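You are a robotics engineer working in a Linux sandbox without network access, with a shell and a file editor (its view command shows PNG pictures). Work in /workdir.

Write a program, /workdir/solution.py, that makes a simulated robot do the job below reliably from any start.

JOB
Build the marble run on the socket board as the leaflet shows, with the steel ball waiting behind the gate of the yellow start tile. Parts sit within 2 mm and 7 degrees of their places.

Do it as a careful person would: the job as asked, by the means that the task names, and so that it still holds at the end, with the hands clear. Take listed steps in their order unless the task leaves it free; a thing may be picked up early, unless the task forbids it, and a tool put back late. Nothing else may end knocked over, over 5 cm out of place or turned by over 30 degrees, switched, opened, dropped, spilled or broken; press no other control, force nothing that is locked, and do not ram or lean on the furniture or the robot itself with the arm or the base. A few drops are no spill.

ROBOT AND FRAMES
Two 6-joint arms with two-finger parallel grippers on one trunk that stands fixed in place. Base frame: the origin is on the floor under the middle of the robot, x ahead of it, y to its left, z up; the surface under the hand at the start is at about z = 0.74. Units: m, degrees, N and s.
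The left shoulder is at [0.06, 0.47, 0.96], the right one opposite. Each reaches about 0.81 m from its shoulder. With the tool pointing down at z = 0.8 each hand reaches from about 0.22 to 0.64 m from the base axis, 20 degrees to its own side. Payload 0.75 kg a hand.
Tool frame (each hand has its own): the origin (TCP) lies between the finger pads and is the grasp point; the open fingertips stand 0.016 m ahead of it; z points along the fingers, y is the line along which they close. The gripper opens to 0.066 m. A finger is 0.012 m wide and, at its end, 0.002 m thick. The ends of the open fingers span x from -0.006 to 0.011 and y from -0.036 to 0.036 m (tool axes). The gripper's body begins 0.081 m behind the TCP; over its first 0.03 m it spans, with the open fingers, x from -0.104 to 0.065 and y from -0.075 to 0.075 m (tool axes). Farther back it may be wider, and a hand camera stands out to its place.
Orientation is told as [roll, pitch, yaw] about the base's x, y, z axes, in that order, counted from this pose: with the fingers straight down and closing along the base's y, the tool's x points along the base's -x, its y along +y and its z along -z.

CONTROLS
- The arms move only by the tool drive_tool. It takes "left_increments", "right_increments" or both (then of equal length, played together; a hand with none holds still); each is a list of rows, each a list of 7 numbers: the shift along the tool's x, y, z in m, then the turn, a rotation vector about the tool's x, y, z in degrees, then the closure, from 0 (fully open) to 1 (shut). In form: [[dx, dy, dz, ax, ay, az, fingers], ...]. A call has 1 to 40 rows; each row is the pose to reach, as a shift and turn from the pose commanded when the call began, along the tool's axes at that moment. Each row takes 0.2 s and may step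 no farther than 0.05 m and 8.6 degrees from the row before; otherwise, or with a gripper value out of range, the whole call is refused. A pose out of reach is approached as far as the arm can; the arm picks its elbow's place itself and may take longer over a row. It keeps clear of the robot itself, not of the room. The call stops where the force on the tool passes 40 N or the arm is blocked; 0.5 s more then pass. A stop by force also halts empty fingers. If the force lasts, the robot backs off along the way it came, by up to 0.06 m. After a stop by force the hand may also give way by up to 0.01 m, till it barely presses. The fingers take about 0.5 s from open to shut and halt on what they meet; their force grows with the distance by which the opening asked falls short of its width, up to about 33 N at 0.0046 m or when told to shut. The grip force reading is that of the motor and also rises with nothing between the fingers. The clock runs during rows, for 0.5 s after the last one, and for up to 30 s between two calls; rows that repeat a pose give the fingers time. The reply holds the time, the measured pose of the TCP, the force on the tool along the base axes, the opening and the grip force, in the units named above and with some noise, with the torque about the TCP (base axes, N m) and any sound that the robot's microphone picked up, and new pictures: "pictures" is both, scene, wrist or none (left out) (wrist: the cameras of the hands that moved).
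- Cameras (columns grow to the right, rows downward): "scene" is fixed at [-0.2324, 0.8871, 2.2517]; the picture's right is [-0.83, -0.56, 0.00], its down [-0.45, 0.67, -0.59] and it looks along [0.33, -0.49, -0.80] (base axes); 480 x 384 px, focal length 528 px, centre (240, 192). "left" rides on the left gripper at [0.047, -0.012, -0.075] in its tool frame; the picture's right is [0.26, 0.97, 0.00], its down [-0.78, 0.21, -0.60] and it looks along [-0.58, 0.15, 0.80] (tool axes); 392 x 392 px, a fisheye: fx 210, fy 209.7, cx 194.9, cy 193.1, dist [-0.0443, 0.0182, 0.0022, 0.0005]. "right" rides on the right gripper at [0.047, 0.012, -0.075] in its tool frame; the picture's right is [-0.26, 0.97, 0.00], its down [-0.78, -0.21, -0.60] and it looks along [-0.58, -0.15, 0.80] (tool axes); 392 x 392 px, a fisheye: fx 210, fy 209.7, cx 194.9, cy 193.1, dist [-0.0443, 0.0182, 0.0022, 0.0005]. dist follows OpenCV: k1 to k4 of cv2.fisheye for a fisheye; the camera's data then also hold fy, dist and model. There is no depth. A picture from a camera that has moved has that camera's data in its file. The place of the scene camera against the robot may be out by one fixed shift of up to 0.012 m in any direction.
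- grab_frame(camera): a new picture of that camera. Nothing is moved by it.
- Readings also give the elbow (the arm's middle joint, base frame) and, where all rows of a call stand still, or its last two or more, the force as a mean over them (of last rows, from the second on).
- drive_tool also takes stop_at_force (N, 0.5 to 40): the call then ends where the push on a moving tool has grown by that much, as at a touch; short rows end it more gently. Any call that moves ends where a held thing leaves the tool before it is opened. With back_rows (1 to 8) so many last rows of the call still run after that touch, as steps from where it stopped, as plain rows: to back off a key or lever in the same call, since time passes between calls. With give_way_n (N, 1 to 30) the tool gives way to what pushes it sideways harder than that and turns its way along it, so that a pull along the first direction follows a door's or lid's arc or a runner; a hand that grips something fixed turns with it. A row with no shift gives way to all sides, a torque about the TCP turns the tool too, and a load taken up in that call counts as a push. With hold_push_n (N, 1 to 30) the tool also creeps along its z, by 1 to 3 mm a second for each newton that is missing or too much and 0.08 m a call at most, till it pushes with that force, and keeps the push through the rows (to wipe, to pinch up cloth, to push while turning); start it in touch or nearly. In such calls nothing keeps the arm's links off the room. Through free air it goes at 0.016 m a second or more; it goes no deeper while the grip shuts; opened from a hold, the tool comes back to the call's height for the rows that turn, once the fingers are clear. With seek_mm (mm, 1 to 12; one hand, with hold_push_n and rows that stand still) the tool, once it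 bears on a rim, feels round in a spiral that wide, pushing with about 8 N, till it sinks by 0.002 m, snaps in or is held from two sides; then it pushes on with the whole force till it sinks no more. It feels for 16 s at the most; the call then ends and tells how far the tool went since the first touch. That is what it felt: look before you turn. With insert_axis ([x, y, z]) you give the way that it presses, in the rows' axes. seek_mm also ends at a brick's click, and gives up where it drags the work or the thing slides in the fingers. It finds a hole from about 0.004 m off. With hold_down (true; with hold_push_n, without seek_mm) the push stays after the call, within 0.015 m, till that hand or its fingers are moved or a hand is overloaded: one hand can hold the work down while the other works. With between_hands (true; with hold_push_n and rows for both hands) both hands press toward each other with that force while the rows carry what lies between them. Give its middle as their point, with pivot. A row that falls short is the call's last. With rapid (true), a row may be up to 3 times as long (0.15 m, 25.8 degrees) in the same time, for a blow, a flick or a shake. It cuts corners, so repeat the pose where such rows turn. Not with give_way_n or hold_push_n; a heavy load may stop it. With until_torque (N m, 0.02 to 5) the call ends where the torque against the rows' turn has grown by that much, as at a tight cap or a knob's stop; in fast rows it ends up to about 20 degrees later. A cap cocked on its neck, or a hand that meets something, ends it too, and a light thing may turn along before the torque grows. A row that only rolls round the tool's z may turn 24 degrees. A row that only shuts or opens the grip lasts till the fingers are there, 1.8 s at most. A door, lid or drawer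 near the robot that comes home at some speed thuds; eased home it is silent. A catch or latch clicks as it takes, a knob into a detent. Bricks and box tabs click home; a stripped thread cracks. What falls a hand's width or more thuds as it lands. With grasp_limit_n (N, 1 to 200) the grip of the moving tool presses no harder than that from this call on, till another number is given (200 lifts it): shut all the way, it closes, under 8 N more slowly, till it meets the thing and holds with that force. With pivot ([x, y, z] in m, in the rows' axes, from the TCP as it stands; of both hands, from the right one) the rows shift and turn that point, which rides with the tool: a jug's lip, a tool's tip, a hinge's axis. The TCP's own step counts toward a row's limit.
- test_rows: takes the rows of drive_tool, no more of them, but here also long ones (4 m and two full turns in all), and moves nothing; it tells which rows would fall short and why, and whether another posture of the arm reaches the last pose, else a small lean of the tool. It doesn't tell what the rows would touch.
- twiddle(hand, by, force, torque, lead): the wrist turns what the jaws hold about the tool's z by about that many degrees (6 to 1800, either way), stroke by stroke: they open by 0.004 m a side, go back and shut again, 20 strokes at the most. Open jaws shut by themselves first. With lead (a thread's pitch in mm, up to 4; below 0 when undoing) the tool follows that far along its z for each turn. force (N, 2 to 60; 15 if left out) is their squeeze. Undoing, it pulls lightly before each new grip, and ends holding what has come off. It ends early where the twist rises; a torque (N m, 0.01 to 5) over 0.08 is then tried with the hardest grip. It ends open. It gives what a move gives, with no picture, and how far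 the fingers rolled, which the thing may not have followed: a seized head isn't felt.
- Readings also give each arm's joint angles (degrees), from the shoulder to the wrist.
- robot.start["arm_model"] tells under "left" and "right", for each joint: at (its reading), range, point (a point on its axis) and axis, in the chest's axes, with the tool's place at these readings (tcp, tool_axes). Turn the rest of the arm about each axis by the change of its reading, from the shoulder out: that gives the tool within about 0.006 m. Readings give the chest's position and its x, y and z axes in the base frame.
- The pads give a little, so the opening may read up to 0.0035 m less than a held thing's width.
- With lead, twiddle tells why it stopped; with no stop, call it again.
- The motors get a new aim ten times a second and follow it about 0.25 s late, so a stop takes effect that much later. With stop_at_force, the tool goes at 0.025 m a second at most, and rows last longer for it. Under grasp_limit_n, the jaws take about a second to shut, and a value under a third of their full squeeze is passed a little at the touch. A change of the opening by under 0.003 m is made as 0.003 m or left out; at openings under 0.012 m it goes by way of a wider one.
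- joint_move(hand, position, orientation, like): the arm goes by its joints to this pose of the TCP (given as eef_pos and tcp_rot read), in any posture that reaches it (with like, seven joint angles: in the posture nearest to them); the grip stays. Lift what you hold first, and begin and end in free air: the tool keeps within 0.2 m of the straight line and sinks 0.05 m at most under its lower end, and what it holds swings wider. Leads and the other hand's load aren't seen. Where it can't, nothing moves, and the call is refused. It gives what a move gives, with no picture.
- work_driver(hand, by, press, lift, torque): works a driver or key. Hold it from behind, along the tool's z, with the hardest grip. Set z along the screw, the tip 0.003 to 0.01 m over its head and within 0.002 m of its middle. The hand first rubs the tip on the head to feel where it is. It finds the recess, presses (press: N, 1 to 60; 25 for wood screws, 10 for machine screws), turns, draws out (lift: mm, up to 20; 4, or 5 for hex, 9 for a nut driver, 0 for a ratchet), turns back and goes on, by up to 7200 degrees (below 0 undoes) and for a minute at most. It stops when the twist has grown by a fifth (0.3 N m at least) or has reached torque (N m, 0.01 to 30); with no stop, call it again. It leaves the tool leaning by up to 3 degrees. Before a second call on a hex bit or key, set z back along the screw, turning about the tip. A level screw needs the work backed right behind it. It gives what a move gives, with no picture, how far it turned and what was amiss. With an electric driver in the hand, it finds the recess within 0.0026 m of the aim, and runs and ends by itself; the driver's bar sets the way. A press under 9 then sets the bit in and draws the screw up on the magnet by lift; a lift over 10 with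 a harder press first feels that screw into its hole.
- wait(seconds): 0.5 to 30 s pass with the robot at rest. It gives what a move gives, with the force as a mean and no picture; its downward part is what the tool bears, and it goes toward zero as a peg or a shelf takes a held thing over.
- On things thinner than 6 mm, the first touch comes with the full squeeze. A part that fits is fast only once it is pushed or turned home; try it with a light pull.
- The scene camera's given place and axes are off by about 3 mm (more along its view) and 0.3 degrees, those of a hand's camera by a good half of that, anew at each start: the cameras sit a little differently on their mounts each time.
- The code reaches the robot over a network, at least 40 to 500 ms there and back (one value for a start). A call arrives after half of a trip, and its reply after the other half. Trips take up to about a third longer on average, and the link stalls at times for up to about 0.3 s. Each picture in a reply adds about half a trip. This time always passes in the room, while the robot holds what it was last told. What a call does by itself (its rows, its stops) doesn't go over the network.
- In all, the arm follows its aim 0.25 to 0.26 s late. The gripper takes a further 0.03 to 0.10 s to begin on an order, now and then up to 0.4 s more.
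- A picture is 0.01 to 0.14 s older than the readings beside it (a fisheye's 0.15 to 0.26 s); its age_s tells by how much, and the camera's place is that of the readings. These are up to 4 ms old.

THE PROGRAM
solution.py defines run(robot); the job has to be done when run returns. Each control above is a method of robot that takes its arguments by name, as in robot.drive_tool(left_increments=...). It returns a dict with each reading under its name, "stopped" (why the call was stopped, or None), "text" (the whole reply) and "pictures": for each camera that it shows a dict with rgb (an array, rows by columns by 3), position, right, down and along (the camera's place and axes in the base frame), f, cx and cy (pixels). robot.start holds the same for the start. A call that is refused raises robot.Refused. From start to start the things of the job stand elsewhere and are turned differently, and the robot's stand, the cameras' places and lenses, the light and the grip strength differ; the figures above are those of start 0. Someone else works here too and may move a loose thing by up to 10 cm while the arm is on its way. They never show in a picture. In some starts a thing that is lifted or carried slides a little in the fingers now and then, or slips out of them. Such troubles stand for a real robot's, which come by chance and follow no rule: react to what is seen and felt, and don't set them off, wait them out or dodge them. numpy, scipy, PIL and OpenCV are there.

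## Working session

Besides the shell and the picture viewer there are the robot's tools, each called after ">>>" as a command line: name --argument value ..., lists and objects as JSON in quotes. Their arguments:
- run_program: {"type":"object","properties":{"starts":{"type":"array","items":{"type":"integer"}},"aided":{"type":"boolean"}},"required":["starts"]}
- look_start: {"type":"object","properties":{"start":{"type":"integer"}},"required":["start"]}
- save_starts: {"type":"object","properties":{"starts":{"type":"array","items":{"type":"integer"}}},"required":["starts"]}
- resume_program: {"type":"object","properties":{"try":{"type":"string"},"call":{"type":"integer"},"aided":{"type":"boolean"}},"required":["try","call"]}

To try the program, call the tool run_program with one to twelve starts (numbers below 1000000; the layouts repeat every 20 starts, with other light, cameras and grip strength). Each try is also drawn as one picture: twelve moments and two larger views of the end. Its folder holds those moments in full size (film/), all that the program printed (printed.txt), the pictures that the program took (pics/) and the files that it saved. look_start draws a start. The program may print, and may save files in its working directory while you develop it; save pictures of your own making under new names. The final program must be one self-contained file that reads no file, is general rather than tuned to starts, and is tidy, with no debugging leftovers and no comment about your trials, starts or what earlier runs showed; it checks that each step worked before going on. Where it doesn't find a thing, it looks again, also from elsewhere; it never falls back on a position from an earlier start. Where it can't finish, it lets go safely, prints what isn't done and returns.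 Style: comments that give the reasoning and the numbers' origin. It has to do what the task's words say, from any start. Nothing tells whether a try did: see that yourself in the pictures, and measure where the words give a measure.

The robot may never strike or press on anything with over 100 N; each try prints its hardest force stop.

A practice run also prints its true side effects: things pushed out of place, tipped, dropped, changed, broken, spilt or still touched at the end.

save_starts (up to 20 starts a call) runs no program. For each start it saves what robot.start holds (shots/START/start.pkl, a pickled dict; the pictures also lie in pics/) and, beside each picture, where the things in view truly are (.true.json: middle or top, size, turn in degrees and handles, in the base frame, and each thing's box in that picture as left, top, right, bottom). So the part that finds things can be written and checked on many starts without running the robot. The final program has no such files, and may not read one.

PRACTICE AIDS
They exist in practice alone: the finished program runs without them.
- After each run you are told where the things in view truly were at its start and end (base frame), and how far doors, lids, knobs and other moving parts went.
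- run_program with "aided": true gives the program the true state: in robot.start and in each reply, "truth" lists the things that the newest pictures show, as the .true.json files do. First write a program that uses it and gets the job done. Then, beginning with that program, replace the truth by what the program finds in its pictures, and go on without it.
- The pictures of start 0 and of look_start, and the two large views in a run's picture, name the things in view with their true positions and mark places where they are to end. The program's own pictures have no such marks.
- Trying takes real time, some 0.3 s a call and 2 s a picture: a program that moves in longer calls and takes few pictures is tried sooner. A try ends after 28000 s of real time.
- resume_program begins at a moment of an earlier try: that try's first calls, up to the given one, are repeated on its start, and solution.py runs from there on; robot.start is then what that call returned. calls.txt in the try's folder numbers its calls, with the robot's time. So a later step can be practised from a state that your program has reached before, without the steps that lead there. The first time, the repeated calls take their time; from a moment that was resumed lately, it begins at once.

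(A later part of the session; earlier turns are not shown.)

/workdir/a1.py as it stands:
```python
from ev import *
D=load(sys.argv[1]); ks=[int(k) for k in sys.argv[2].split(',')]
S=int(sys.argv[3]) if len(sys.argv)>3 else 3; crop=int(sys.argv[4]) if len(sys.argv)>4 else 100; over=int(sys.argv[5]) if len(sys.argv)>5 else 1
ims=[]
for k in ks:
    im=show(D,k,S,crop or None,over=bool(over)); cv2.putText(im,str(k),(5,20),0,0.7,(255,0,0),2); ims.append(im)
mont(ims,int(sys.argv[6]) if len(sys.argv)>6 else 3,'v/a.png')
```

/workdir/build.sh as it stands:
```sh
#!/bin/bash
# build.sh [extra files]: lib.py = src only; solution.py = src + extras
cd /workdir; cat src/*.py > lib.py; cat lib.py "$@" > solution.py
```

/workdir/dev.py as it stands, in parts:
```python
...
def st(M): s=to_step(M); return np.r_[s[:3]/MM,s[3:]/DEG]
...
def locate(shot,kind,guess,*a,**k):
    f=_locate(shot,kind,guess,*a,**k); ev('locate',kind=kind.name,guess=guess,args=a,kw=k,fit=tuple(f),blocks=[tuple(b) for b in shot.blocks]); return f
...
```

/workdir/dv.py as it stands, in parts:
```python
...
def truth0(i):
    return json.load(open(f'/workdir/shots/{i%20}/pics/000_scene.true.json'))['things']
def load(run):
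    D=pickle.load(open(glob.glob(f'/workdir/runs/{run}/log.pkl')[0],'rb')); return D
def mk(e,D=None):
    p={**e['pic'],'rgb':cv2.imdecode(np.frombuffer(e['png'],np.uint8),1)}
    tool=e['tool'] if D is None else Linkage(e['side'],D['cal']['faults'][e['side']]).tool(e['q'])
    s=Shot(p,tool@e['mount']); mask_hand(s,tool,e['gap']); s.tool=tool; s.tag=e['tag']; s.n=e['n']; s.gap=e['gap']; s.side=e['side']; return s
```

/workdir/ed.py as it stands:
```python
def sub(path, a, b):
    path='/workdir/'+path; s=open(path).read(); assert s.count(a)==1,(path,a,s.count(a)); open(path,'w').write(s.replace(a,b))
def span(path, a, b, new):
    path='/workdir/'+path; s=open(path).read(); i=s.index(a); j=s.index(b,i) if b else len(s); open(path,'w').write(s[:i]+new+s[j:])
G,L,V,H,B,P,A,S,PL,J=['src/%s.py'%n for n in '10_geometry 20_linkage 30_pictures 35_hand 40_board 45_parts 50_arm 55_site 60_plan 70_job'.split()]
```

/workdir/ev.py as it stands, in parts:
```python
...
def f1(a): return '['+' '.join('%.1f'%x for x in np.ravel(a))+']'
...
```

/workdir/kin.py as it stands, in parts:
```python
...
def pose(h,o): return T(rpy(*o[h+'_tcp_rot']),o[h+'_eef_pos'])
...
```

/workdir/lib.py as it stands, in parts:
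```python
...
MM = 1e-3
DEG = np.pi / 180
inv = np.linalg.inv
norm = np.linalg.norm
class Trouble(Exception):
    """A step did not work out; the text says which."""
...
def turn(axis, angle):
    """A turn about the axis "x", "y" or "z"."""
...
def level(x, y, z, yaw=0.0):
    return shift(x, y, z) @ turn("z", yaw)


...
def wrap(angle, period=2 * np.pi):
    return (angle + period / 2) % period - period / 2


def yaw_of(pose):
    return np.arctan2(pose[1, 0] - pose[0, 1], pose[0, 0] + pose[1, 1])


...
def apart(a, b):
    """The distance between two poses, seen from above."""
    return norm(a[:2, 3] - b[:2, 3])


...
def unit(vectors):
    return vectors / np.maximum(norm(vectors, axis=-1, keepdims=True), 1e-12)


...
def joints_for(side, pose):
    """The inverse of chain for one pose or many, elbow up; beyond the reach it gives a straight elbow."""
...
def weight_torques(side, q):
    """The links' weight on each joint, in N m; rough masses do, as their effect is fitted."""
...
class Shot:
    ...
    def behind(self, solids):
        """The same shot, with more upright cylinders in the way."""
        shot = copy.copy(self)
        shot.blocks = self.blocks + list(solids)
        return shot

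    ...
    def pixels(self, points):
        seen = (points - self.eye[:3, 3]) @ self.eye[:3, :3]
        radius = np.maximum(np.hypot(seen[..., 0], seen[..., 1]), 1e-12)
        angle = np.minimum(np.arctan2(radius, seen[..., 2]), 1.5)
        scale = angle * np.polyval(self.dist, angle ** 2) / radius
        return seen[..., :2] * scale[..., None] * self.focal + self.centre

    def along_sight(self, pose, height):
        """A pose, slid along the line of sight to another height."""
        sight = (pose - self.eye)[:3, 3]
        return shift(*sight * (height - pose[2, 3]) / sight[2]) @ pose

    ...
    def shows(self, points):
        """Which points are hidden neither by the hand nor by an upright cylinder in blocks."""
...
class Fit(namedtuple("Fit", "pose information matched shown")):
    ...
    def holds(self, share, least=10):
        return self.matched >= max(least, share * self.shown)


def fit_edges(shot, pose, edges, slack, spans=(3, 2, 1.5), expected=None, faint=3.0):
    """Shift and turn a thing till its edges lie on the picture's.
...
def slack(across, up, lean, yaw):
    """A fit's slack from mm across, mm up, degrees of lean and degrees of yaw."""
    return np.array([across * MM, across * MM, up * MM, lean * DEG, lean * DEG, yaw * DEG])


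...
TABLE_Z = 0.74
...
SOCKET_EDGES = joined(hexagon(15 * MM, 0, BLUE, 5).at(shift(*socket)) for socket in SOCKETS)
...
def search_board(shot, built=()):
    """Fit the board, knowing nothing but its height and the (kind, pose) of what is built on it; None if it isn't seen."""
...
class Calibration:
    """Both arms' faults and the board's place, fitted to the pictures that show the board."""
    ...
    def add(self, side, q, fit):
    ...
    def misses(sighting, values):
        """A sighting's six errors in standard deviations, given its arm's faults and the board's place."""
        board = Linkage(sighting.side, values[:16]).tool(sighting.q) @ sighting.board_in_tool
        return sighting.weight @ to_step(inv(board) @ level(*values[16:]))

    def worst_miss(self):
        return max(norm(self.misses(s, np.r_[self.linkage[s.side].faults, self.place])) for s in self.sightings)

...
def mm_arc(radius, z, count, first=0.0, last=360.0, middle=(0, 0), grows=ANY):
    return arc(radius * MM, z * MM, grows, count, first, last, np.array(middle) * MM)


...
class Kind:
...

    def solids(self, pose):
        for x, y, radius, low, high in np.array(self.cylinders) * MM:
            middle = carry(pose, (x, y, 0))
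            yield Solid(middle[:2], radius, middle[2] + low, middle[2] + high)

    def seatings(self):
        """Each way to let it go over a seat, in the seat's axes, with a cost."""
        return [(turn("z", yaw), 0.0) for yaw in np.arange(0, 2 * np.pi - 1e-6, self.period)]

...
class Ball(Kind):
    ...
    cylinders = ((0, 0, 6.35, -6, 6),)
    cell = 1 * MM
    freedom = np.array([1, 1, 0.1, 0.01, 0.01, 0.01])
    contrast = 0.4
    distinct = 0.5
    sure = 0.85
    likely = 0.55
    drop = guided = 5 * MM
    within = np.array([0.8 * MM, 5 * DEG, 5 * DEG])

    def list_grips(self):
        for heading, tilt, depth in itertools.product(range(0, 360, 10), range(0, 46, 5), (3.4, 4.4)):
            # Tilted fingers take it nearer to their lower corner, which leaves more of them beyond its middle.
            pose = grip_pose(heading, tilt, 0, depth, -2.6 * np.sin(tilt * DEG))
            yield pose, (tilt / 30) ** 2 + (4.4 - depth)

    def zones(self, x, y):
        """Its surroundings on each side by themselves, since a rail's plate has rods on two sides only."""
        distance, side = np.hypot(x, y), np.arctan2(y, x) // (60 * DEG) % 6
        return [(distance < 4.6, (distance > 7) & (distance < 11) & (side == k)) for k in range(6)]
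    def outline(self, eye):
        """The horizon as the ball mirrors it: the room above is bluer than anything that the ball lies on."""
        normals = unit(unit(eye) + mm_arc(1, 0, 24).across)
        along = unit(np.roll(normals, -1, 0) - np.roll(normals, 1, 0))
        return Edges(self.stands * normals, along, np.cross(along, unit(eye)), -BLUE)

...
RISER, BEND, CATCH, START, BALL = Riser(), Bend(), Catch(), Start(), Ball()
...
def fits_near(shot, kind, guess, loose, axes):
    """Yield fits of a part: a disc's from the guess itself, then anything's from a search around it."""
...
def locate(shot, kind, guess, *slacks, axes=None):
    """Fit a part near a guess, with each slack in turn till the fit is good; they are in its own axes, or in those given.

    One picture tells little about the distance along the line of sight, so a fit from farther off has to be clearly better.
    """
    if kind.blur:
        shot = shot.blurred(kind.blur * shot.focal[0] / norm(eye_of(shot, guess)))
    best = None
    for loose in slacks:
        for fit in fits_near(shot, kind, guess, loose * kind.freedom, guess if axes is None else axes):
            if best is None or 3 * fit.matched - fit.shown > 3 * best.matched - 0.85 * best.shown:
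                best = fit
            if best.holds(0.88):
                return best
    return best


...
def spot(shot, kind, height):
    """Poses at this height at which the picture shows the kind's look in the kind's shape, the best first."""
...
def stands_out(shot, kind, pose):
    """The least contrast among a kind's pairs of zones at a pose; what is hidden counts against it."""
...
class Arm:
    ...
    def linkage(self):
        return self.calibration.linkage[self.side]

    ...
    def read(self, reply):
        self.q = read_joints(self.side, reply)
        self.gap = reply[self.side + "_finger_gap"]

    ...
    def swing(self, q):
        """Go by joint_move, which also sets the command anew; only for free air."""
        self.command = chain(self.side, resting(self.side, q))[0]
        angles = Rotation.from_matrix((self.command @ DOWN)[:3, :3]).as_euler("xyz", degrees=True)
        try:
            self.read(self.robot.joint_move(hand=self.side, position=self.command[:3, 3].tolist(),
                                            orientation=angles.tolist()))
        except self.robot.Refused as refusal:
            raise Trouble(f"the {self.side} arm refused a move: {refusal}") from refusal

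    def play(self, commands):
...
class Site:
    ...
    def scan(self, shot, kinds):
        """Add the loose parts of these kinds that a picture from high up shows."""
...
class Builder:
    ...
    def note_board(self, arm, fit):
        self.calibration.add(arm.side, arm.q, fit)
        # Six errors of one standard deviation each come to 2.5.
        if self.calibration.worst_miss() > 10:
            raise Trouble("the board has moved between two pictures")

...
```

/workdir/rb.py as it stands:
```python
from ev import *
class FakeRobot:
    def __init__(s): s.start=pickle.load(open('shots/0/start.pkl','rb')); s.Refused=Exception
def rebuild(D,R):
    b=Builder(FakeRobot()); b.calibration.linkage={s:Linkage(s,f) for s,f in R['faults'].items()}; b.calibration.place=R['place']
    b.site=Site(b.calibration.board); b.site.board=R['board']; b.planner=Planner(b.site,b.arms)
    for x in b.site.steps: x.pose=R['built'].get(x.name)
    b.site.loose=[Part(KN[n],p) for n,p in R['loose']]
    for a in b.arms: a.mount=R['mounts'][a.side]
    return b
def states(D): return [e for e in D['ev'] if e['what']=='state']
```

```bash
cd /workdir && export OMP_NUM_THREADS=1 OPENBLAS_NUM_THREADS=1 && cat > t13.py <<'E'
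from ev import *
r=sys.argv[1]; D=load(r); start=int(r.split('start')[1])
T=[t for t in truth0(start) if 'board' in t['name']][0]
B=level(T['centre'][0],T['centre'][1],0.756,T['yaw']*DEG)
np.set_printoptions(precision=2,suppress=True,linewidth=200)
for k,e in enumerate(D['shots'][:int(sys.argv[2])]):
    if e['tag'][1] not in('calibrate','find_board'): continue
    side=e['side']; mount=[x['mount'] for x in D['shots'] if x['side']==side and x['tag'][1]!='find_board'][0]
    s=mk(e)
    f=search_board(s) if e['tag'][1]=='find_board' else fit_edges(s,[x for x in [0]] and last,SOCKET_EDGES,slack(10,10,3,3),(10,7,5,3,2,1.5))
    if e['tag'][1]=='find_board': last=level(*f.pose[:3,3],yaw_of(f.pose))
    Bk=B if abs(wrap(yaw_of(f.pose)-yaw_of(B)))<1 else B@turn('z',np.pi)
    tool=Bk@inv(f.pose)@s.eye@inv(mount)
    q=joints_for(side,tool)
    print(k,side[0],'%d/%d'%f[2:],f1(e['q']/DEG),(q-e['q'])/DEG,weight_torques(side,e['q'])[1:5])
E
timeout 500 python3 t13.py 015_start23 36;  timeout 500 python3 t13.py 015_start46 14
```

```text
0 r 363/363 [52.1 22.9 78.2 -15.0 61.0 42.9] [ 0.92  0.02  0.25 -2.33  0.47 -0.49] [7.55 4.   0.18 0.23]
1 r 74/234 [46.2 50.3 45.9 -3.7 69.2 24.1] [ -3.39 -10.27  27.81   3.76 -27.92 -10.13] [9.55 4.   0.05 0.2 ]
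2 r 372/372 [42.4 57.2 46.2 2.6 77.8 -50.0] [ 1.05 -0.06  0.54 -2.78 -0.9  -1.23] [ 9.57  3.71 -0.03 -0.02]
3 r 26/96 [44.3 58.3 45.2 3.1 75.5 89.9] [-1.94  2.69 -7.82  1.41  9.08 -7.39] [ 9.64  3.73 -0.04  0.01]
4 r 125/287 [46.9 62.7 43.1 3.2 41.2 -0.0] [-0.74  0.2   0.15  2.64 -1.05 -9.18] [10.17  4.11 -0.03  0.43]
5 r 325/325 [51.9 25.1 78.2 -14.5 60.2 42.0] [ 1.37  1.2  -1.12 -3.03 -0.72 -1.13] [7.69 3.96 0.17 0.21]
6 r 80/246 [45.3 48.7 48.0 -2.6 69.6 23.8] [ -3.94  19.8  -36.7    5.78  20.24 -13.63] [9.45 3.99 0.03 0.19]
7 r 181/414 [41.6 53.8 47.4 3.0 78.8 -47.5] [ -0.73   9.91 -14.79  -0.26   2.83  -7.96] [ 9.47  3.75 -0.04 -0.  ]
8 r 30/105 [43.3 55.1 48.9 2.7 77.7 93.2] [ 1.46  3.16 -3.09 -8.41 -5.16 -8.34] [ 9.47  3.69 -0.04 -0.02]
9 r 316/316 [46.5 58.2 46.7 2.5 42.5 2.6] [ 1.04 -0.12  0.82 -3.24 -1.21 -1.04] [10.03  4.13 -0.02  0.43]
10 r 106/290 [39.6 56.9 48.3 9.7 54.9 29.9] [ -1.81  20.5  -37.02   3.04  18.61  -8.12] [ 9.82  3.97 -0.11  0.26]
11 r 322/323 [42.8 28.5 95.5 2.8 41.6 2.0] [ 1.13  0.28  0.03 -3.13 -0.76 -1.1 ] [ 7.41  3.37 -0.02  0.2 ]
12 r 319/319 [52.0 23.3 79.2 -14.7 60.1 42.3] [ 1.05  0.26  0.72 -2.52 -1.01 -1.98] [7.56 3.98 0.17 0.23]
13 r 203/249 [45.5 50.2 44.8 -2.9 70.5 23.9] [ 1.3  -0.04  0.83 -3.33 -1.02 -0.94] [9.55 4.01 0.04 0.2 ]
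14 r 141/409 [41.5 55.3 45.8 3.2 79.7 -48.6] [  3.34  -4.97  14.11 -11.56 -15.6    1.23] [ 9.53  3.74 -0.04 -0.01]
15 r 38/83 [43.5 56.2 47.4 2.6 77.7 92.2] [ -1.71  -4.85  17.8    0.11 -24.69 -12.7 ] [ 9.52  3.7  -0.03 -0.02]
16 r 69/279 [46.3 59.8 44.6 3.1 42.6 1.4] [ 0.56 -0.54  5.65 -3.95 -7.48 -6.01] [10.1   4.14 -0.03  0.43]
17 r 123/295 [39.5 58.6 45.6 9.8 55.9 28.7] [-0.18  0.94  0.42 -0.03 -2.26 -5.56] [ 9.9   3.98 -0.11  0.26]
18 r 310/312 [43.0 32.1 89.3 2.7 44.1 1.6] [ 1.17  0.21  0.11 -3.25 -0.82 -0.83] [ 7.79  3.46 -0.02  0.2 ]
19 l 433/433 [-52.1 22.7 79.1 14.9 61.0 -42.3] [ 2.52 -1.68  2.08 -4.92 -0.65  3.89] [ 7.51  3.99 -0.17  0.22]
20 l 120/380 [-33.2 40.5 66.4 10.7 59.3 -26.9] [ 2.41 -6.87 12.56 -4.69 -7.12  3.7 ] [ 8.8   3.85 -0.12  0.18]
21 l 112/432 [-28.0 50.0 59.0 4.5 71.1 48.5] [ 0.13 -7.9  13.32 -0.44 -4.21 -2.89] [ 9.14  3.62 -0.06 -0.  ]
22 l 36/166 [-30.4 50.5 60.5 4.0 69.1 -91.8] [ 1.14 -5.09 10.65 -3.95 -4.4  -1.28] [ 9.13  3.57 -0.05 -0.  ]
23 l 63/281 [-35.3 43.7 81.0 4.7 21.7 -1.9] [ 0.67 -3.39  7.16  0.04 -0.68 -3.81] [ 8.75  3.59 -0.02  0.44]
24 r 355/355 [52.0 22.9 78.9 -14.8 61.0 42.4] [ 0.93 -0.36  0.98 -3.05 -0.53 -0.91] [7.52 3.98 0.17 0.22]
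25 r 85/251 [45.7 50.0 45.4 -2.9 70.2 23.9] [ -4.42   0.9   -0.93   5.59  -0.96 -14.67] [9.53 4.01 0.04 0.2 ]
26 r 155/424 [42.2 57.4 44.0 3.3 78.8 -51.1] [-1.97  2.89 -5.03 -1.95  1.86 -4.95] [ 9.62  3.75 -0.04 -0.  ]
27 r 31/117 [43.9 58.9 42.6 3.1 77.6 89.3] [-3.66 -1.96  5.82  3.14 -6.38 -6.56] [ 9.69  3.76 -0.04  0.01]
28 r 113/285 [46.8 60.5 46.7 3.5 39.9 -0.4] [-1.12  0.33 -0.87  3.08  1.3  -9.07] [10.07  4.08 -0.03  0.43]
29 r 115/260 [40.0 60.0 45.5 10.1 54.5 28.2] [ 0.11 -1.17  0.47 -3.12  1.67 -3.15] [ 9.93  3.96 -0.11  0.26]
30 r 335/336 [43.8 33.8 89.5 2.8 42.4 1.4] [ 1.2   0.19  0.18 -3.56 -0.83 -0.33] [ 7.86  3.4  -0.02  0.2 ]
31 l 438/438 [-52.0 22.6 79.3 14.8 60.7 -42.2] [ 2.4  -1.6   1.99 -4.66 -0.46  3.58] [ 7.51  3.99 -0.17  0.23]
32 l 116/403 [-33.2 40.5 66.8 10.6 59.0 -26.5] [-0.46 -4.55  5.73  0.14 -1.41 -3.04] [ 8.8   3.84 -0.12  0.18]
33 l 126/439 [-27.9 48.2 62.1 4.9 69.6 47.9] [  1.43 -11.39  21.39  -2.56 -16.37   0.12] [ 9.02  3.59 -0.06  0.  ]
34 l 48/171 [-30.3 49.1 62.3 4.1 68.4 -92.1] [ 1.53 -5.37 10.35 -3.19 -4.58  3.32] [ 9.05  3.56 -0.05  0.  ]
35 l 118/329 [-35.2 42.3 82.9 4.5 21.2 -1.7] [ 2.24 -5.06 10.24 -8.67 -6.42  7.83] [ 8.64  3.57 -0.02  0.44]
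0 r 450/450 [51.9 22.7 78.2 -14.7 61.0 42.7] [ 0.49  0.83 -1.16 -1.99  1.83 -4.26] [7.54 4.01 0.17 0.23]
1 r 103/310 [47.9 50.7 45.6 -2.9 67.3 24.3] [-1.17 -6.14 12.62 -1.94 -6.14 -4.42] [9.59 4.03 0.04 0.22]
2 r 94/414 [44.4 57.1 43.2 1.7 78.1 -45.6] [  1.92  -7.26  15.7   -8.79 -10.09  -0.53] [ 9.65  3.79 -0.02  0.02]
3 r 16/70 [46.2 57.1 45.9 2.2 75.4 94.3] [  6.45   4.79  -4.19 -19.62   4.66   7.78] [ 9.61  3.75 -0.03  0.02]
4 r 71/301 [49.1 58.7 48.5 1.9 38.2 3.7] [ -2.19  -2.47   6.81   7.78  -1.94 -18.01] [10.03  4.1  -0.02  0.45]
5 r 50/220 [42.0 60.1 44.3 8.7 53.9 31.3] [-0.39 -2.13  6.95 -1.76 -5.31 -9.91] [ 9.97  4.   -0.09  0.29]
6 r 378/380 [46.7 22.6 109.0 1.9 32.5 3.6] [ 0.31  0.9  -1.41 -1.99  1.98 -4.29] [ 6.59  3.08 -0.01  0.22]
7 l 438/440 [-52.0 22.8 79.1 14.8 60.9 -42.4] [ 0.68 -0.61  0.96 -0.94 -0.15 -1.  ] [ 7.52  3.98 -0.17  0.22]
8 l 375/375 [-37.1 31.4 81.3 7.9 53.4 -25.0] [ 0.45 -0.23  0.27 -1.   -0.02 -1.07] [ 8.    3.72 -0.08  0.19]
9 l 403/403 [-31.5 40.3 77.1 0.9 62.6 51.7] [ 0.49 -0.18  0.15 -1.15  0.11 -1.02] [ 8.34  3.4  -0.01 -0.  ]
10 l 40/197 [-34.1 41.6 76.8 0.9 61.3 -88.5] [ 2.02 -4.34  7.36 -3.99 -5.58  3.82] [ 8.4   3.37 -0.01  0.  ]
11 l 285/285 [-38.9 37.9 88.8 1.0 25.1 1.6] [ 0.44 -0.2   0.33 -0.88 -0.15 -1.19] [ 8.21  3.44 -0.    0.38]
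12 l 280/280 [-29.8 40.0 85.0 -9.3 35.3 -21.3] [ 0.46 -0.23  0.31 -1.11 -0.04 -1.  ] [8.33 3.4  0.06 0.26]
13 l 196/196 [-28.5 8.2 132.8 0.9 24.6 1.4] [ 0.31 -0.22  0.22 -0.82  0.07 -1.46] [ 4.71  2.6  -0.    0.2 ]
```

```bash
cd /workdir && export OMP_NUM_THREADS=1 OPENBLAS_NUM_THREADS=1 && cat > t14.py <<'E'
from ev import *
np.set_printoptions(precision=4,suppress=True,linewidth=200)
for r in ('015_start23','015_start46'):
    D=load(r)
    for n,name,tag,k,o in D['log'][:16]:
        print(n,name,o.get('clock'),o.get('right_eef_pos'),o.get('right_tcp_rot'),o.get('right_joint angles'), list(o.keys()) if name=='grab_frame' and n<4 else '')
    print([ (s['n'],s['pic'].get('age_s'),np.round(s['pic']['position'],4)) for s in D['shots'][:3]])
E
timeout 500 python3 t14.py
```

```text
1 joint_move 1.5 [0.3878, -0.1539, 0.9763] [-0.5, 0.7, 0.1] [43.9, 20.6, 0.0, 77.7, 0.2, 82.5, 43.7] 
2 joint_move 2.7 [0.4205, -0.0806, 0.9708] [0.7, -22.7, 14.3] [52.1, 23.0, 0.0, 78.2, -15.0, 61.0, 42.9] 
3 grab_frame None None None None ['stopped', 'taken']
4 drive_tool 5.8 [0.4965, -0.0328, 0.8802] [2.6, -14.9, 22.6] [46.2, 50.3, 0.0, 45.9, -3.7, 69.2, 24.0] 
5 grab_frame None None None None 
6 drive_tool 9.1 [0.4765, -0.0772, 0.8036] [2.5, -1.2, 91.8] [42.4, 57.2, 0.0, 46.1, 2.5, 77.8, -50.0] 
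7 grab_frame None None None None 
8 drive_tool 14.2 [0.4693, -0.0561, 0.7971] [1.0, 3.0, -46.4] [44.3, 58.3, 0.0, 45.2, 3.1, 75.4, 89.9] 
9 grab_frame None None None None 
10 drive_tool 18.1 [0.5267, 0.04, 0.7946] [3.7, -32.9, 44.1] [46.9, 62.8, 0.0, 43.1, 3.2, 41.2, 0.0] 
11 grab_frame None None None None 
12 drive_tool 20.0 [0.5286, 0.0402, 0.8924] [3.6, -33.3, 43.9] [46.8, 56.5, 0.0, 36.7, 2.5, 53.4, 0.9] 
13 joint_move 21.6 [0.4223, -0.0786, 0.9514] [0.0, -21.4, 15.3] [51.9, 25.1, 0.0, 78.1, -14.5, 60.2, 42.0] 
14 grab_frame None None None None 
15 drive_tool 24.5 [0.4953, -0.0423, 0.8843] [3.2, -13.6, 21.7] [45.3, 48.7, 0.0, 48.0, -2.6, 69.6, 23.8] 
16 grab_frame None None None None 
[(3, 0.236, array([ 0.3475, -0.0867,  1.0211])), (5, 0.219, array([ 0.4334, -0.0489,  0.9407])), (7, 0.214, array([ 0.4693, -0.1257,  0.8777]))]
1 joint_move 1.7 [0.3289, -0.1319, 1.0284] [-0.5, 0.4, 0.0] [51.5, 14.8, 0.0, 76.4, 0.0, 89.4, 51.4] 
2 joint_move 3.1 [0.421, -0.0809, 0.9725] [1.1, -22.8, 14.1] [51.9, 22.8, 0.0, 78.1, -14.7, 61.0, 42.7] 
3 grab_frame None None None None ['stopped', 'taken']
4 drive_tool 6.4 [0.4854, -0.0126, 0.8791] [4.2, -16.1, 23.7] [47.9, 50.7, 0.0, 45.6, -2.9, 67.3, 24.3] 
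5 grab_frame None None None None 
6 drive_tool 9.6 [0.4742, -0.0569, 0.8191] [0.1, -2.3, 89.6] [44.4, 57.1, 0.0, 43.2, 1.7, 78.1, -45.6] 
7 grab_frame None None None None 
8 drive_tool 14.9 [0.4575, -0.0442, 0.8061] [1.5, 2.3, -48.6] [46.2, 57.1, 0.0, 45.8, 2.2, 75.4, 94.3] 
9 grab_frame None None None None 
10 drive_tool 18.8 [0.5068, 0.0522, 0.8109] [4.7, -34.3, 42.8] [49.1, 58.8, 0.0, 48.5, 1.9, 38.2, 3.6] 
11 grab_frame None None None None 
12 drive_tool 21.7 [0.5302, -0.0139, 0.7987] [18.9, -13.5, 4.6] [42.0, 60.2, 0.0, 44.3, 8.7, 53.9, 31.3] 
13 grab_frame None None None None 
14 drive_tool 25.0 [0.3653, -0.1402, 0.8226] [2.5, -15.7, 41.3] [46.7, 22.6, 0.0, 109.0, 1.9, 32.5, 3.6] 
15 grab_frame None None None None 
16 drive_tool 26.9 [0.3643, -0.1404, 0.8865] [2.7, -15.5, 41.4] [46.7, 15.5, 0.0, 105.5, 1.9, 43.5, 3.7] 
[(3, 0.193, array([ 0.3482, -0.0873,  1.0231])), (5, 0.211, array([ 0.422 , -0.0323,  0.9386])), (7, 0.186, array([ 0.4615, -0.1063,  0.8918]))]
```

```bash
cd /workdir && export OMP_NUM_THREADS=1 OPENBLAS_NUM_THREADS=1 && cat > t15.py <<'E'
from ev import *
# refit the calibration with the first picture of each arm given almost no weight
for r,ks in (('015_start23',list(range(12,24))),('015_start23',list(range(24,36))),('015_start46',range(14)),('015_start47',range(14))):
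    D=load(r); C=Calibration(); last=None
    for k in ks:
        e=D['shots'][k]
        side=e['side']; mount=[x['mount'] for x in D['shots'][k+1:]+D['shots'][k:k+1] if x['side']==side and x['tag'][1]!='find_board'][0]
        s=mk(e); s.eye=C.linkage[side].tool(e['q'])@mount
        first=e['tag'][1]=='find_board'
        f=search_board(s) if first else fit_edges(s,C.board,SOCKET_EDGES,slack(10,10,3,3),(10,7,5,3,2,1.5))
        if not f.holds(0.8): print('bad',k); continue
        if first: f=f._replace(information=np.diag(1/slack(3,3,1,1)**2))
        C.add(side,e['q'],f)
    print(r,f1([norm(C.misses(s,np.r_[C.linkage[s.side].faults,C.place])) for s in C.sightings]),f1(C.place/[MM,MM,MM,DEG]))
E
timeout 500 python3 t15.py; python3 ev.py 015_start47 'ball|recover' | cut -c1-1500
```

```text
015_start23 [1.6 3.2 1.2 3.6 5.6 6.4 2.6 3.0 2.1 4.3 4.8 3.0] [557.3 109.0 756.1 -94.8]
015_start23 [2.3 4.1 2.5 1.5 2.4 2.6 6.3 3.9 2.0 4.0 4.8 2.6] [557.3 108.9 756.5 -94.8]
015_start46 [0.7 1.6 1.9 1.2 2.7 2.4 2.4 1.4 0.6 0.9 0.8 1.4 1.0 0.9] [496.1 90.8 756.8 98.6]
015_start47 [0.2 1.9 2.0 0.5 2.6 2.0 1.9 0.2 1.1 3.2 0.8 2.7 1.6 2.4] [506.4 30.0 754.9 -93.3]

== the ball behind the gate t=641: #120 appr 19/24 [-0.0 2.1 -0.0 -0.0 0.0 -0.0]; #121 appr 18/24 [0.2 -0.7 -0.0 0.0 0.0 0.0]; 
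  LEG R15 relay c6.7 n=433; gap 11.0 held[1.1 0.1 -0.3 -0.0 -0.3 -0.1]
   #124 appr 15/24 [-0.8 -1.3 0.0 0.0 0.0 0.0]; #125 appr 13/24 [1.0 0.5 0.0 0.0 0.0 -0.0]; TROUBLE(n=451) the steel ball is no longer where it was seen; 
== recover451 t=687: B 571/589; B 224/230; #127 trac 63/64 [0.1 0.1 0.0 -0.0 0.0 -0.0]; #127 trac 56/59 [0.1 0.0 0.0 -0.0 0.0 0.0]; #127 chec 60/68 [0.1 -0.0 0.9 -1.3 0.1 -0.2]; CHECK True [0.1 -0.0 0.9 -1.3 0.1 -0.2] B 213/220; #128 trac 58/59 [-0.0 -0.1 0.0 -0.0 -0.0 -0.0]; #128 trac 63/65 [0.0 0.0 -0.1 -0.0 0.0 -0.0]; #128 chec 55/66 [0.5 0.2 0.3 0.4 0.9 0.1]; CHECK True [0.5 0.2 0.3 0.4 0.9 0.1] B 226/241; #129 trac 45/49 [0.0 0.0 0.1 -0.0 -0.0 0.1]; #129 trac 31/38 [0.0 0.2 0.0 0.0 -0.0 -0.1]; #129 chec 56/76 [0.7 -0.9 1.2 1.2 -0.4 -0.1]; CHECK True [0.7 -0.9 1.2 1.2 -0.4 -0.1] 
== the ball behind the gate t=707: TROUBLE(n=493) no steel ball was found; 
== recover493 t=761: B 596/611; B 226/232; #145 trac 68/69 [0.0 0.0 0.0 -0.0 0.0 0.0]; #145 trac 55/56 [0.0 0.0 0.0 -0.0 -0.0 0.1]; #145 chec 53/64 [0.4 0.1 0.4 -1.0 0.2 -0.0]; CHECK True [0.4 0.1 0.4 -1.0 0.2 -0.0] B 183/189; #146 trac 60/60 [0.0 -0.1 0.1 -0.0 -0.0 -0.0]; #146 trac 63/66 [0.0 0.0 -0.1 -0.0 0.0 -0.1]; #146 chec 59/66 [0.5 0.3 0.3 0.4 1.0 0.0]; CHECK True [0.5 0.3 0.3 0.4 1.0 0.0] B 225/238; #147 trac 45/46 [0.1 -0.0 0.1 0.0 -0.0 0.1]; #147 trac 33/38 [-0.0 0.3 0.0 0.0 -0.0 -0.0]; #147 chec 56/77 [0.6 -0.8 1.0 0.8 -0.4 -0.2]; CHECK True [0.6 -0.8 1.0 0.8 -0.4 -0.2] 
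== the ball behind the gate t=780: TROUBLE(n=534) no steel ball was found; 
== recover534 t=834: B 550/577; B 220/227; #163 trac 63/64 [0.1 0.1 0.1 -0.0 0.0 -0.0]; #163 trac 57/58 [0.0 0.0 0.0 -0.0 0.0 -0.0]; #163 chec 55/72 [-0.5 0.3 -1.5 -0.1 10.1 0.9]; CHECK False [-0.5 0.3 -1.5 -0.1 10.1 0.9] B 238/272; #164 trac 59/63 [-0.1 0.0 0.0 0.1 0.1 0.2]; #164 trac 29/42 [-0.0 0.1 -0.0 -0.0 -0.0 0.0]; #164 chec 43/60 [-1.6 0.1 1.5 2.1 1.5 0.3]; CHECK False [nan nan nan nan nan nan] B 245/267; #165 trac 57/62 [-0.0 -0.0 -0.0 -0.0 0.1 0.0]; #165 trac 58/61 [0.1 -0.0 -0.0 -0.0 0.0 -0.3]; #165 chec 49/61 [-0.3 0.2 1.2 0.3 0.7 0.1]; CHECK True [-0.3 0.2 1.2 0.3 0.7 0.1] B 186/187; #166 trac 60/61 [0.0 -0.0 0.1 -0.0 -0.1 -0.0]; #166 trac 66/66 [-0.0 0.1 -0.1 -0.0 0.0 -0.2]; #166 chec 58/66 [0.5 0.2 0.4 0.5 1.0 0.1]; CHECK True [0.5 0.2 0.4 0.5 1.0 0.1] B 222/233; #167 trac 43/44 [0.0 -0.1 0.0 0.0 -0.0 0.1]; #167 trac 32/37 [0.0 0.4 -0.0 -0.0 -0.0 0.2]; #167 chec 55/76 [0.9 -0.9 1.2 0.9 -0.6 -0.3]; CHECK True [0.9 -0.9 1.2 0.9 -0.6 -0.3] 
== the ball behind the gate t=859: #171 appr 13/24 [-3.2 3.1 -0.0 0.0 -0.0 0.0]; TROUBLE(n=559) the steel ball is no longer where it was seen; 
== recover559 t=880: B 575/592; B 223/232; #173 trac 67/69 [0.1 0.1 0.1 -0.0 0.0 -0.2]; #173 trac 57/59 [-0.0 0.0 0.0 -0.0 0.0 0.0]; #173 chec 58/68 [0.4 0.0 0.6 -1.1 0.7 0.1]; CHECK True [0.4 0.0 0.6 -1.1 0.7 0.1] B 177/181; #174 trac 58/59 [-0.0 0.0 0.0 -0.0 -0.1 -0.1]; #174 trac 59/62 [0.0 0.0 -0.1 -0.0 0.0 0.1]; #174 chec 59/66 [0.4 0.2 0.3 -1.1 1.0 -0.1]; CHECK True [0.4 0.2 0.3 -1.1 1.0 -0.1] B 223/233; #175 trac 42/43 [0.0 -0.0 0.1 0.0 -0.0 0.1]; #175 trac 28/36 [0.0 0.2 0.0 0.0 -0.0 -0.0]; #175 chec 50/73 [0.6 -0.9 1.0 1.2 -0.5 -0.2]; CHECK True [0.6 -0.9 1.0 1.2 -0.5 -0.2] 
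== the ball behind the gate t=901: TROUBLE(n=601) no steel ball was found; 
== recover601 t=954: B 574/598; B 225/231; #191 trac 67/69 [0.0 0.0 0.1 0.0 0.0 0.0]; #191 trac 58/59 [-0.0 0.1 0.0 -0.0 0.0 0.0]; #191 chec 55/68 [0.2 0.0 1.0 -1.5 0.1 0.2]; CHECK True [0.2 0.0 1.0 -1.5 0.1 0.2] B 215/219; #192 trac 61/61 [-0.0 -0.0 0.0 -0.0 -0.1 0.0]; #192 trac 63/64 [0.0 0.0 -0.1 -0.0 0.0 0.1]; #192 chec 57/66 [0.4 0.2 0.2 -1.0 1.0 0.1]; CHECK True [0.4 0.2 0.2 -1.0 1.0 0.1] B 197/209; #193 trac 41/42 [0.0 -0.0 0.1 0.0 -0.0 0.1]; #193 trac 34/36 [0.2 0.3 0.0 0.0 -0.0 1.1]; #193 chec 51/72 [0.7 -0.9 1.2 1.0 -0.4 -0.1]; CHECK True [0.7 -0.9 1.2 1.0 -0.4 -0.1] 
== the ball behind the gate t=973: TROUBLE(n=642) no steel ball was found;
```

```bash
cd /workdir && export OMP_NUM_THREADS=1 OPENBLAS_NUM_THREADS=1 && python3 - <<'E'
from ed import *
sub(A,'''            self.read(self.robot.joint_move(hand=self.side, position=self.command[:3, 3].tolist(),
                                            orientation=angles.tolist()))
        except self.robot.Refused as refusal:
            raise Trouble(f"the {self.side} arm refused a move: {refusal}") from refusal
''','''            self.robot.joint_move(hand=self.side, position=self.command[:3, 3].tolist(), orientation=angles.tolist())
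        except self.robot.Refused as refusal:
            raise Trouble(f"the {self.side} arm refused a move: {refusal}") from refusal
        # It returns as the arm arrives, and a picture is up to 0.26 s old.
        self.read(self.robot.wait(seconds=0.5))
''')
sub(J,"worst_miss() > 10","worst_miss() > 15")
E
./build.sh dev.py; timeout 200 python3 a1.py 015_start47 120,121,123,124,125,171 4 50 1 3 && echo ok
```

```text
ok
```

View /workdir/v/a.png

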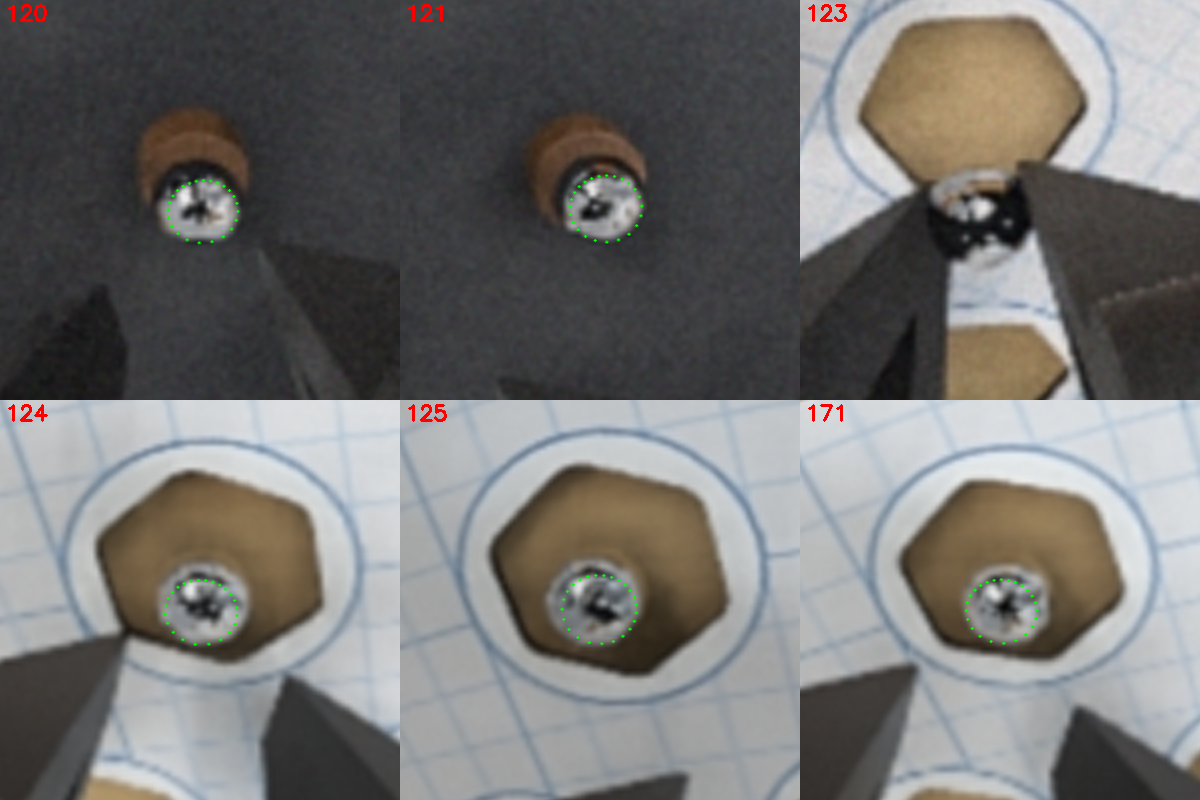

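```bash
cd /workdir && export OMP_NUM_THREADS=1 OPENBLAS_NUM_THREADS=1 && python3 - <<'E'
from ed import *
sub(P,'''    def solids(self, pose):
        for x, y, radius, low, high in np.array(self.cylinders) * MM:''','''    def looks(self):
        """Itself, and what else it may look like."""
        return [self]

    def solids(self, pose):
        for x, y, radius, low, high in np.array(self.cylinders) * MM:''')
sub(P,'''    within = np.array([0.8 * MM, 5 * DEG, 5 * DEG])

''','''    within = np.array([0.8 * MM, 5 * DEG, 5 * DEG])
    dip = 0.0            # how far under the level the edge of the ground lies that it mirrors

''')
sub(P,'''        normals = unit(unit(eye) + mm_arc(1, 0, 24).across)
''','''        normals = unit(unit(eye) + mm_arc(1, 0, 24).across * np.cos(self.dip) - (0, 0, np.sin(self.dip)))
''')
sub(P,'''    def seatings(self):
        """Let go a little up the groove''','''    def looks(self):
        """In a socket it mirrors the white board down to the socket's rim, 10 mm out and 6 mm down."""
        sunk = copy.copy(self)
        sunk.dip = 31 * DEG
        return [self, sunk]

    def seatings(self):
        """Let go a little up the groove''')
sub(P,'''    for loose in slacks:
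        for fit in fits_near(shot, kind, guess, loose * kind.freedom, guess if axes is None else axes):''','''    for loose, look in itertools.product(slacks, kind.looks()):
        for fit in fits_near(shot, look, guess, loose * kind.freedom, guess if axes is None else axes):''')
E
./build.sh dev.py; cat > t16.py <<'E'
from ev import *
D=load('015_start47')
for e in D['ev']:
    if e['what']=='locate' and e['kind']=='steel ball' and e['phase']!='scan':
        s=mk(D['shots'][e['shot']]).behind(e['blocks'])
        out=[]
        for dip in (0,20,25,31,36,42):
            k=copy.copy(BALL); k.dip=dip*DEG; k.looks=lambda k=k:[k]
            f=locate(s,k,e['guess'],*e['args'],**e['kw']); out.append('%d/%d %s'%(f.matched,f.shown,f1(st(inv(e['guess'])@f.pose)[:3])))
        f=locate(s,BALL,e['guess'],*e['args'],**e['kw'])
        print(e['shot'],out,f.matched)
E
timeout 300 python3 t16.py; cat t10.py
```

```text
120 ['19/24 [-0.0 2.1 -0.0]', '15/24 [0.1 1.2 -0.0]', '13/24 [0.4 0.9 -0.0]', '11/24 [0.7 0.6 -0.0]', '10/24 [0.9 0.4 -0.0]', '11/24 [1.2 0.2 -0.0]'] 19
121 ['18/24 [0.2 -0.7 -0.0]', '23/24 [-0.6 -0.6 -0.0]', '24/24 [-0.6 -0.7 -0.0]', '20/24 [-0.3 -0.9 -0.4]', '14/24 [0.3 -0.2 -0.0]', '13/24 [2.4 -0.8 0.0]'] 20
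124 ['15/24 [-0.8 -1.3 0.0]', '24/24 [-0.8 -0.1 0.0]', '24/24 [-0.8 -0.2 0.0]', '24/24 [-0.8 -0.3 0.0]', '24/24 [-0.8 -0.5 0.0]', '24/24 [-0.7 -0.7 -0.0]'] 24
125 ['13/24 [1.0 0.5 0.0]', '24/24 [0.1 1.2 0.0]', '24/24 [0.0 1.1 0.0]', '24/24 [0.0 1.0 0.0]', '24/24 [-0.0 1.0 0.0]', '24/24 [-0.0 0.8 -0.0]'] 24
171 ['13/24 [-3.2 3.1 -0.0]', '24/24 [-3.8 4.1 0.0]', '24/24 [-3.7 4.1 0.0]', '24/24 [-3.6 4.0 -0.0]', '24/24 [-3.5 4.0 -0.0]', '24/24 [-3.4 4.0 -0.0]'] 24
from ev import *
import time
def scan_test(r,ks):
    D=load(r); T=[(t['name'],np.array(t['centre'])) for t in truth0(int(r.split('start')[1]))]
    ks=ks or [k for k,e in enumerate(D['shots']) if e['tag'][1] in('survey','find')][:3]
    for k in ks:
        e=D['shots'][k]; prev=[x for x in D['ev'] if 'board' in x and x['shot']<=k] or [x for x in D['ev'] if 'board' in x][:1]
        S=Site(prev[-1]['board'])
        for x in S.steps:
            if x.name in prev[-1].get('built',{}) and prev[-1]['shot']<=k: x.pose=prev[-1]['built'][x.name]
        t0=time.time(); S.scan(mk(e),KINDS[1:] if e["side"]=="right" else KINDS[:1]); out=[]
        for p in S.loose:
            d=min([norm((m-p.pose[:3,3])[:2]) for n,m in T if n==p.kind.name]+[9])
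            out.append(p.kind.name.split()[-1 if p.kind is BALL else 0][0]+('%.0f'%(d*1e3) if d<0.014 else '?%s'%f1(p.pose[:3,3]*100)))
        print(r,k,e['side'][0],'built',len(S.built()),'%.1fs'%(time.time()-t0),' '.join(out),flush=True)
for a in sys.argv[1:]: scan_test(a.split(':')[0],[int(k) for k in a.split(':')[1].split(',')] if ':' in a else None)
```

```bash
cd /workdir && export OMP_NUM_THREADS=1 OPENBLAS_NUM_THREADS=1 && timeout 500 python3 t10.py 015_start47:130,131,132,133,134,135,136,137,138,139,140,141,142,143; ls -d runs/*; python3 ev.py 015
```

```text
015_start47 130 r built 15 0.5s 
015_start47 131 r built 15 0.6s 
015_start47 132 r built 15 1.7s 
015_start47 133 r built 15 1.2s 
015_start47 134 r built 15 0.7s 
015_start47 135 r built 15 1.7s 
015_start47 136 r built 15 1.2s 
015_start47 137 l built 15 0.0s 
015_start47 138 l built 15 0.0s 
015_start47 139 l built 15 0.0s 
015_start47 140 l built 15 0.0s 
015_start47 141 l built 15 0.0s 
015_start47 142 l built 15 0.0s 
015_start47 143 l built 15 0.0s 
runs/002_start9
runs/003_start0
runs/004_start0
runs/005_start0
runs/006_start0
runs/006_start1
runs/006_start2
runs/007_start0
runs/007_start1
runs/007_start2
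runs/008_start0
runs/008_start21
runs/008_start42
runs/008_start6
runs/009_start20
runs/009_start45
runs/010_start20
runs/010_start25
runs/010_start26
runs/011_start25
runs/012_start25
runs/013_start25
runs/014_start25
runs/015_start23
runs/015_start46
runs/015_start47
015_start23 
015_start46 r1/1:L0R25 r2/1:L0R25 r3/1:L0R25 r4/1:L0R25 r1/2:L15 r2/2:L15 r3/2:L15 r1/3:L0 start/1:R30 bend/2:R15 catch/4:R0L5 bend/3:R0L5 rail12:R11 rail23:R35TR40TR40 recover432:X[nan nan nan nan nan nan]X[nan nan nan nan nan nan]X[nan nan nan nan nan nan] recover472:X[nan nan nan nan nan nan]X[nan nan nan nan nan nan]X[nan nan nan nan nan nan] rail34:R5L10 ball:R30X[nan nan nan nan nan nan]
015_start47 r1/3:L0R20 r1/2:L15 r2/2:L15 r3/2:L15 r1/1:L0 r2/1:L0 r3/1:L0 r4/1:L0 bend/3:R20 bend/2:R0L15 catch/4:R0 start/1:R0L10 rail23:R30 rail34:R0 rail12:R0L10 ball:R15TTTTTT recover451: recover493: recover534:X[-0.5 0.3 -1.5 -0.1 10.1 0.9]X[nan nan nan nan nan nan] recover559: recover601:
```

```bash
cd /workdir && export OMP_NUM_THREADS=1 OPENBLAS_NUM_THREADS=1 && cat > t17.py <<'E'
from rb import *
D=load('015_start47'); R=[e for e in states(D) if e['n']>455][0]; b=rebuild(D,R); S=b.site
true=[e for e in D['ev'] if e['what']=='locate' and e['shot']==124][0]['fit'][0]
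ims=[]
for k in range(130,144):
    s=mk(D['shots'][k]); 
    vis=s.behind(S.solids()).shows(true[:3,3][None,None]+np.zeros((1,2,3)))[0,0]
    px=s.pixels(true[:3,3][None])[0]
    gs=list(itertools.islice(spot(s.behind(S.solids()),BALL,TABLE_Z+BALL.laid_out),15))
    near=[i for i,g in enumerate(gs) if apart(s.along_sight(g,true[2,3]),true)<0.008]
    f=locate(s.behind(S.solids()),BALL,true,slack(3,3,1.5,2))
    S.loose.clear(); S.scan(s,[BALL])
    print(k,s.side,vis,f1(px),'d=%.0f'%(1e3*norm(s.eye[:3,3]-true[:3,3])),len(gs),near,'%d/%d'%f[2:],'%.2f'%stands_out(s,BALL,f.pose),[f1((p.pose-true)[:3,3]*1e3) for p in S.loose]); S.loose.clear()
E
timeout 500 python3 t17.py
```

```text
130 right False [408.7 74.8] d=388 6 [] 0/0 -1.00 []
131 right False [415.7 -4.9] d=388 4 [] 0/0 -1.00 []
132 right True [275.6 10.2] d=238 15 [] 19/24 0.13 []
133 right True [285.2 119.8] d=263 11 [1] 18/24 0.12 []
134 right False [371.8 25.9] d=314 9 [] 0/0 -1.00 []
135 right False [448.7 46.3] d=488 11 [] 0/0 -1.00 []
136 right False [419.3 117.0] d=467 7 [] 0/0 -1.00 []
137 left False [-18.2 74.4] d=388 7 [] 0/0 -1.00 []
138 left False [-26.0 -4.2] d=386 6 [] 0/0 -1.00 []
139 left True [112.6 10.2] d=233 15 [] 22/24 -0.44 []
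140 left True [107.0 119.6] d=261 15 [2] 20/24 -0.02 []
141 left False [16.5 27.7] d=310 15 [] 0/0 -1.00 []
142 left False [-61.6 47.4] d=484 12 [] 0/0 -1.00 []
143 left False [-28.8 118.4] d=462 9 [] 0/0 -1.00 []
```

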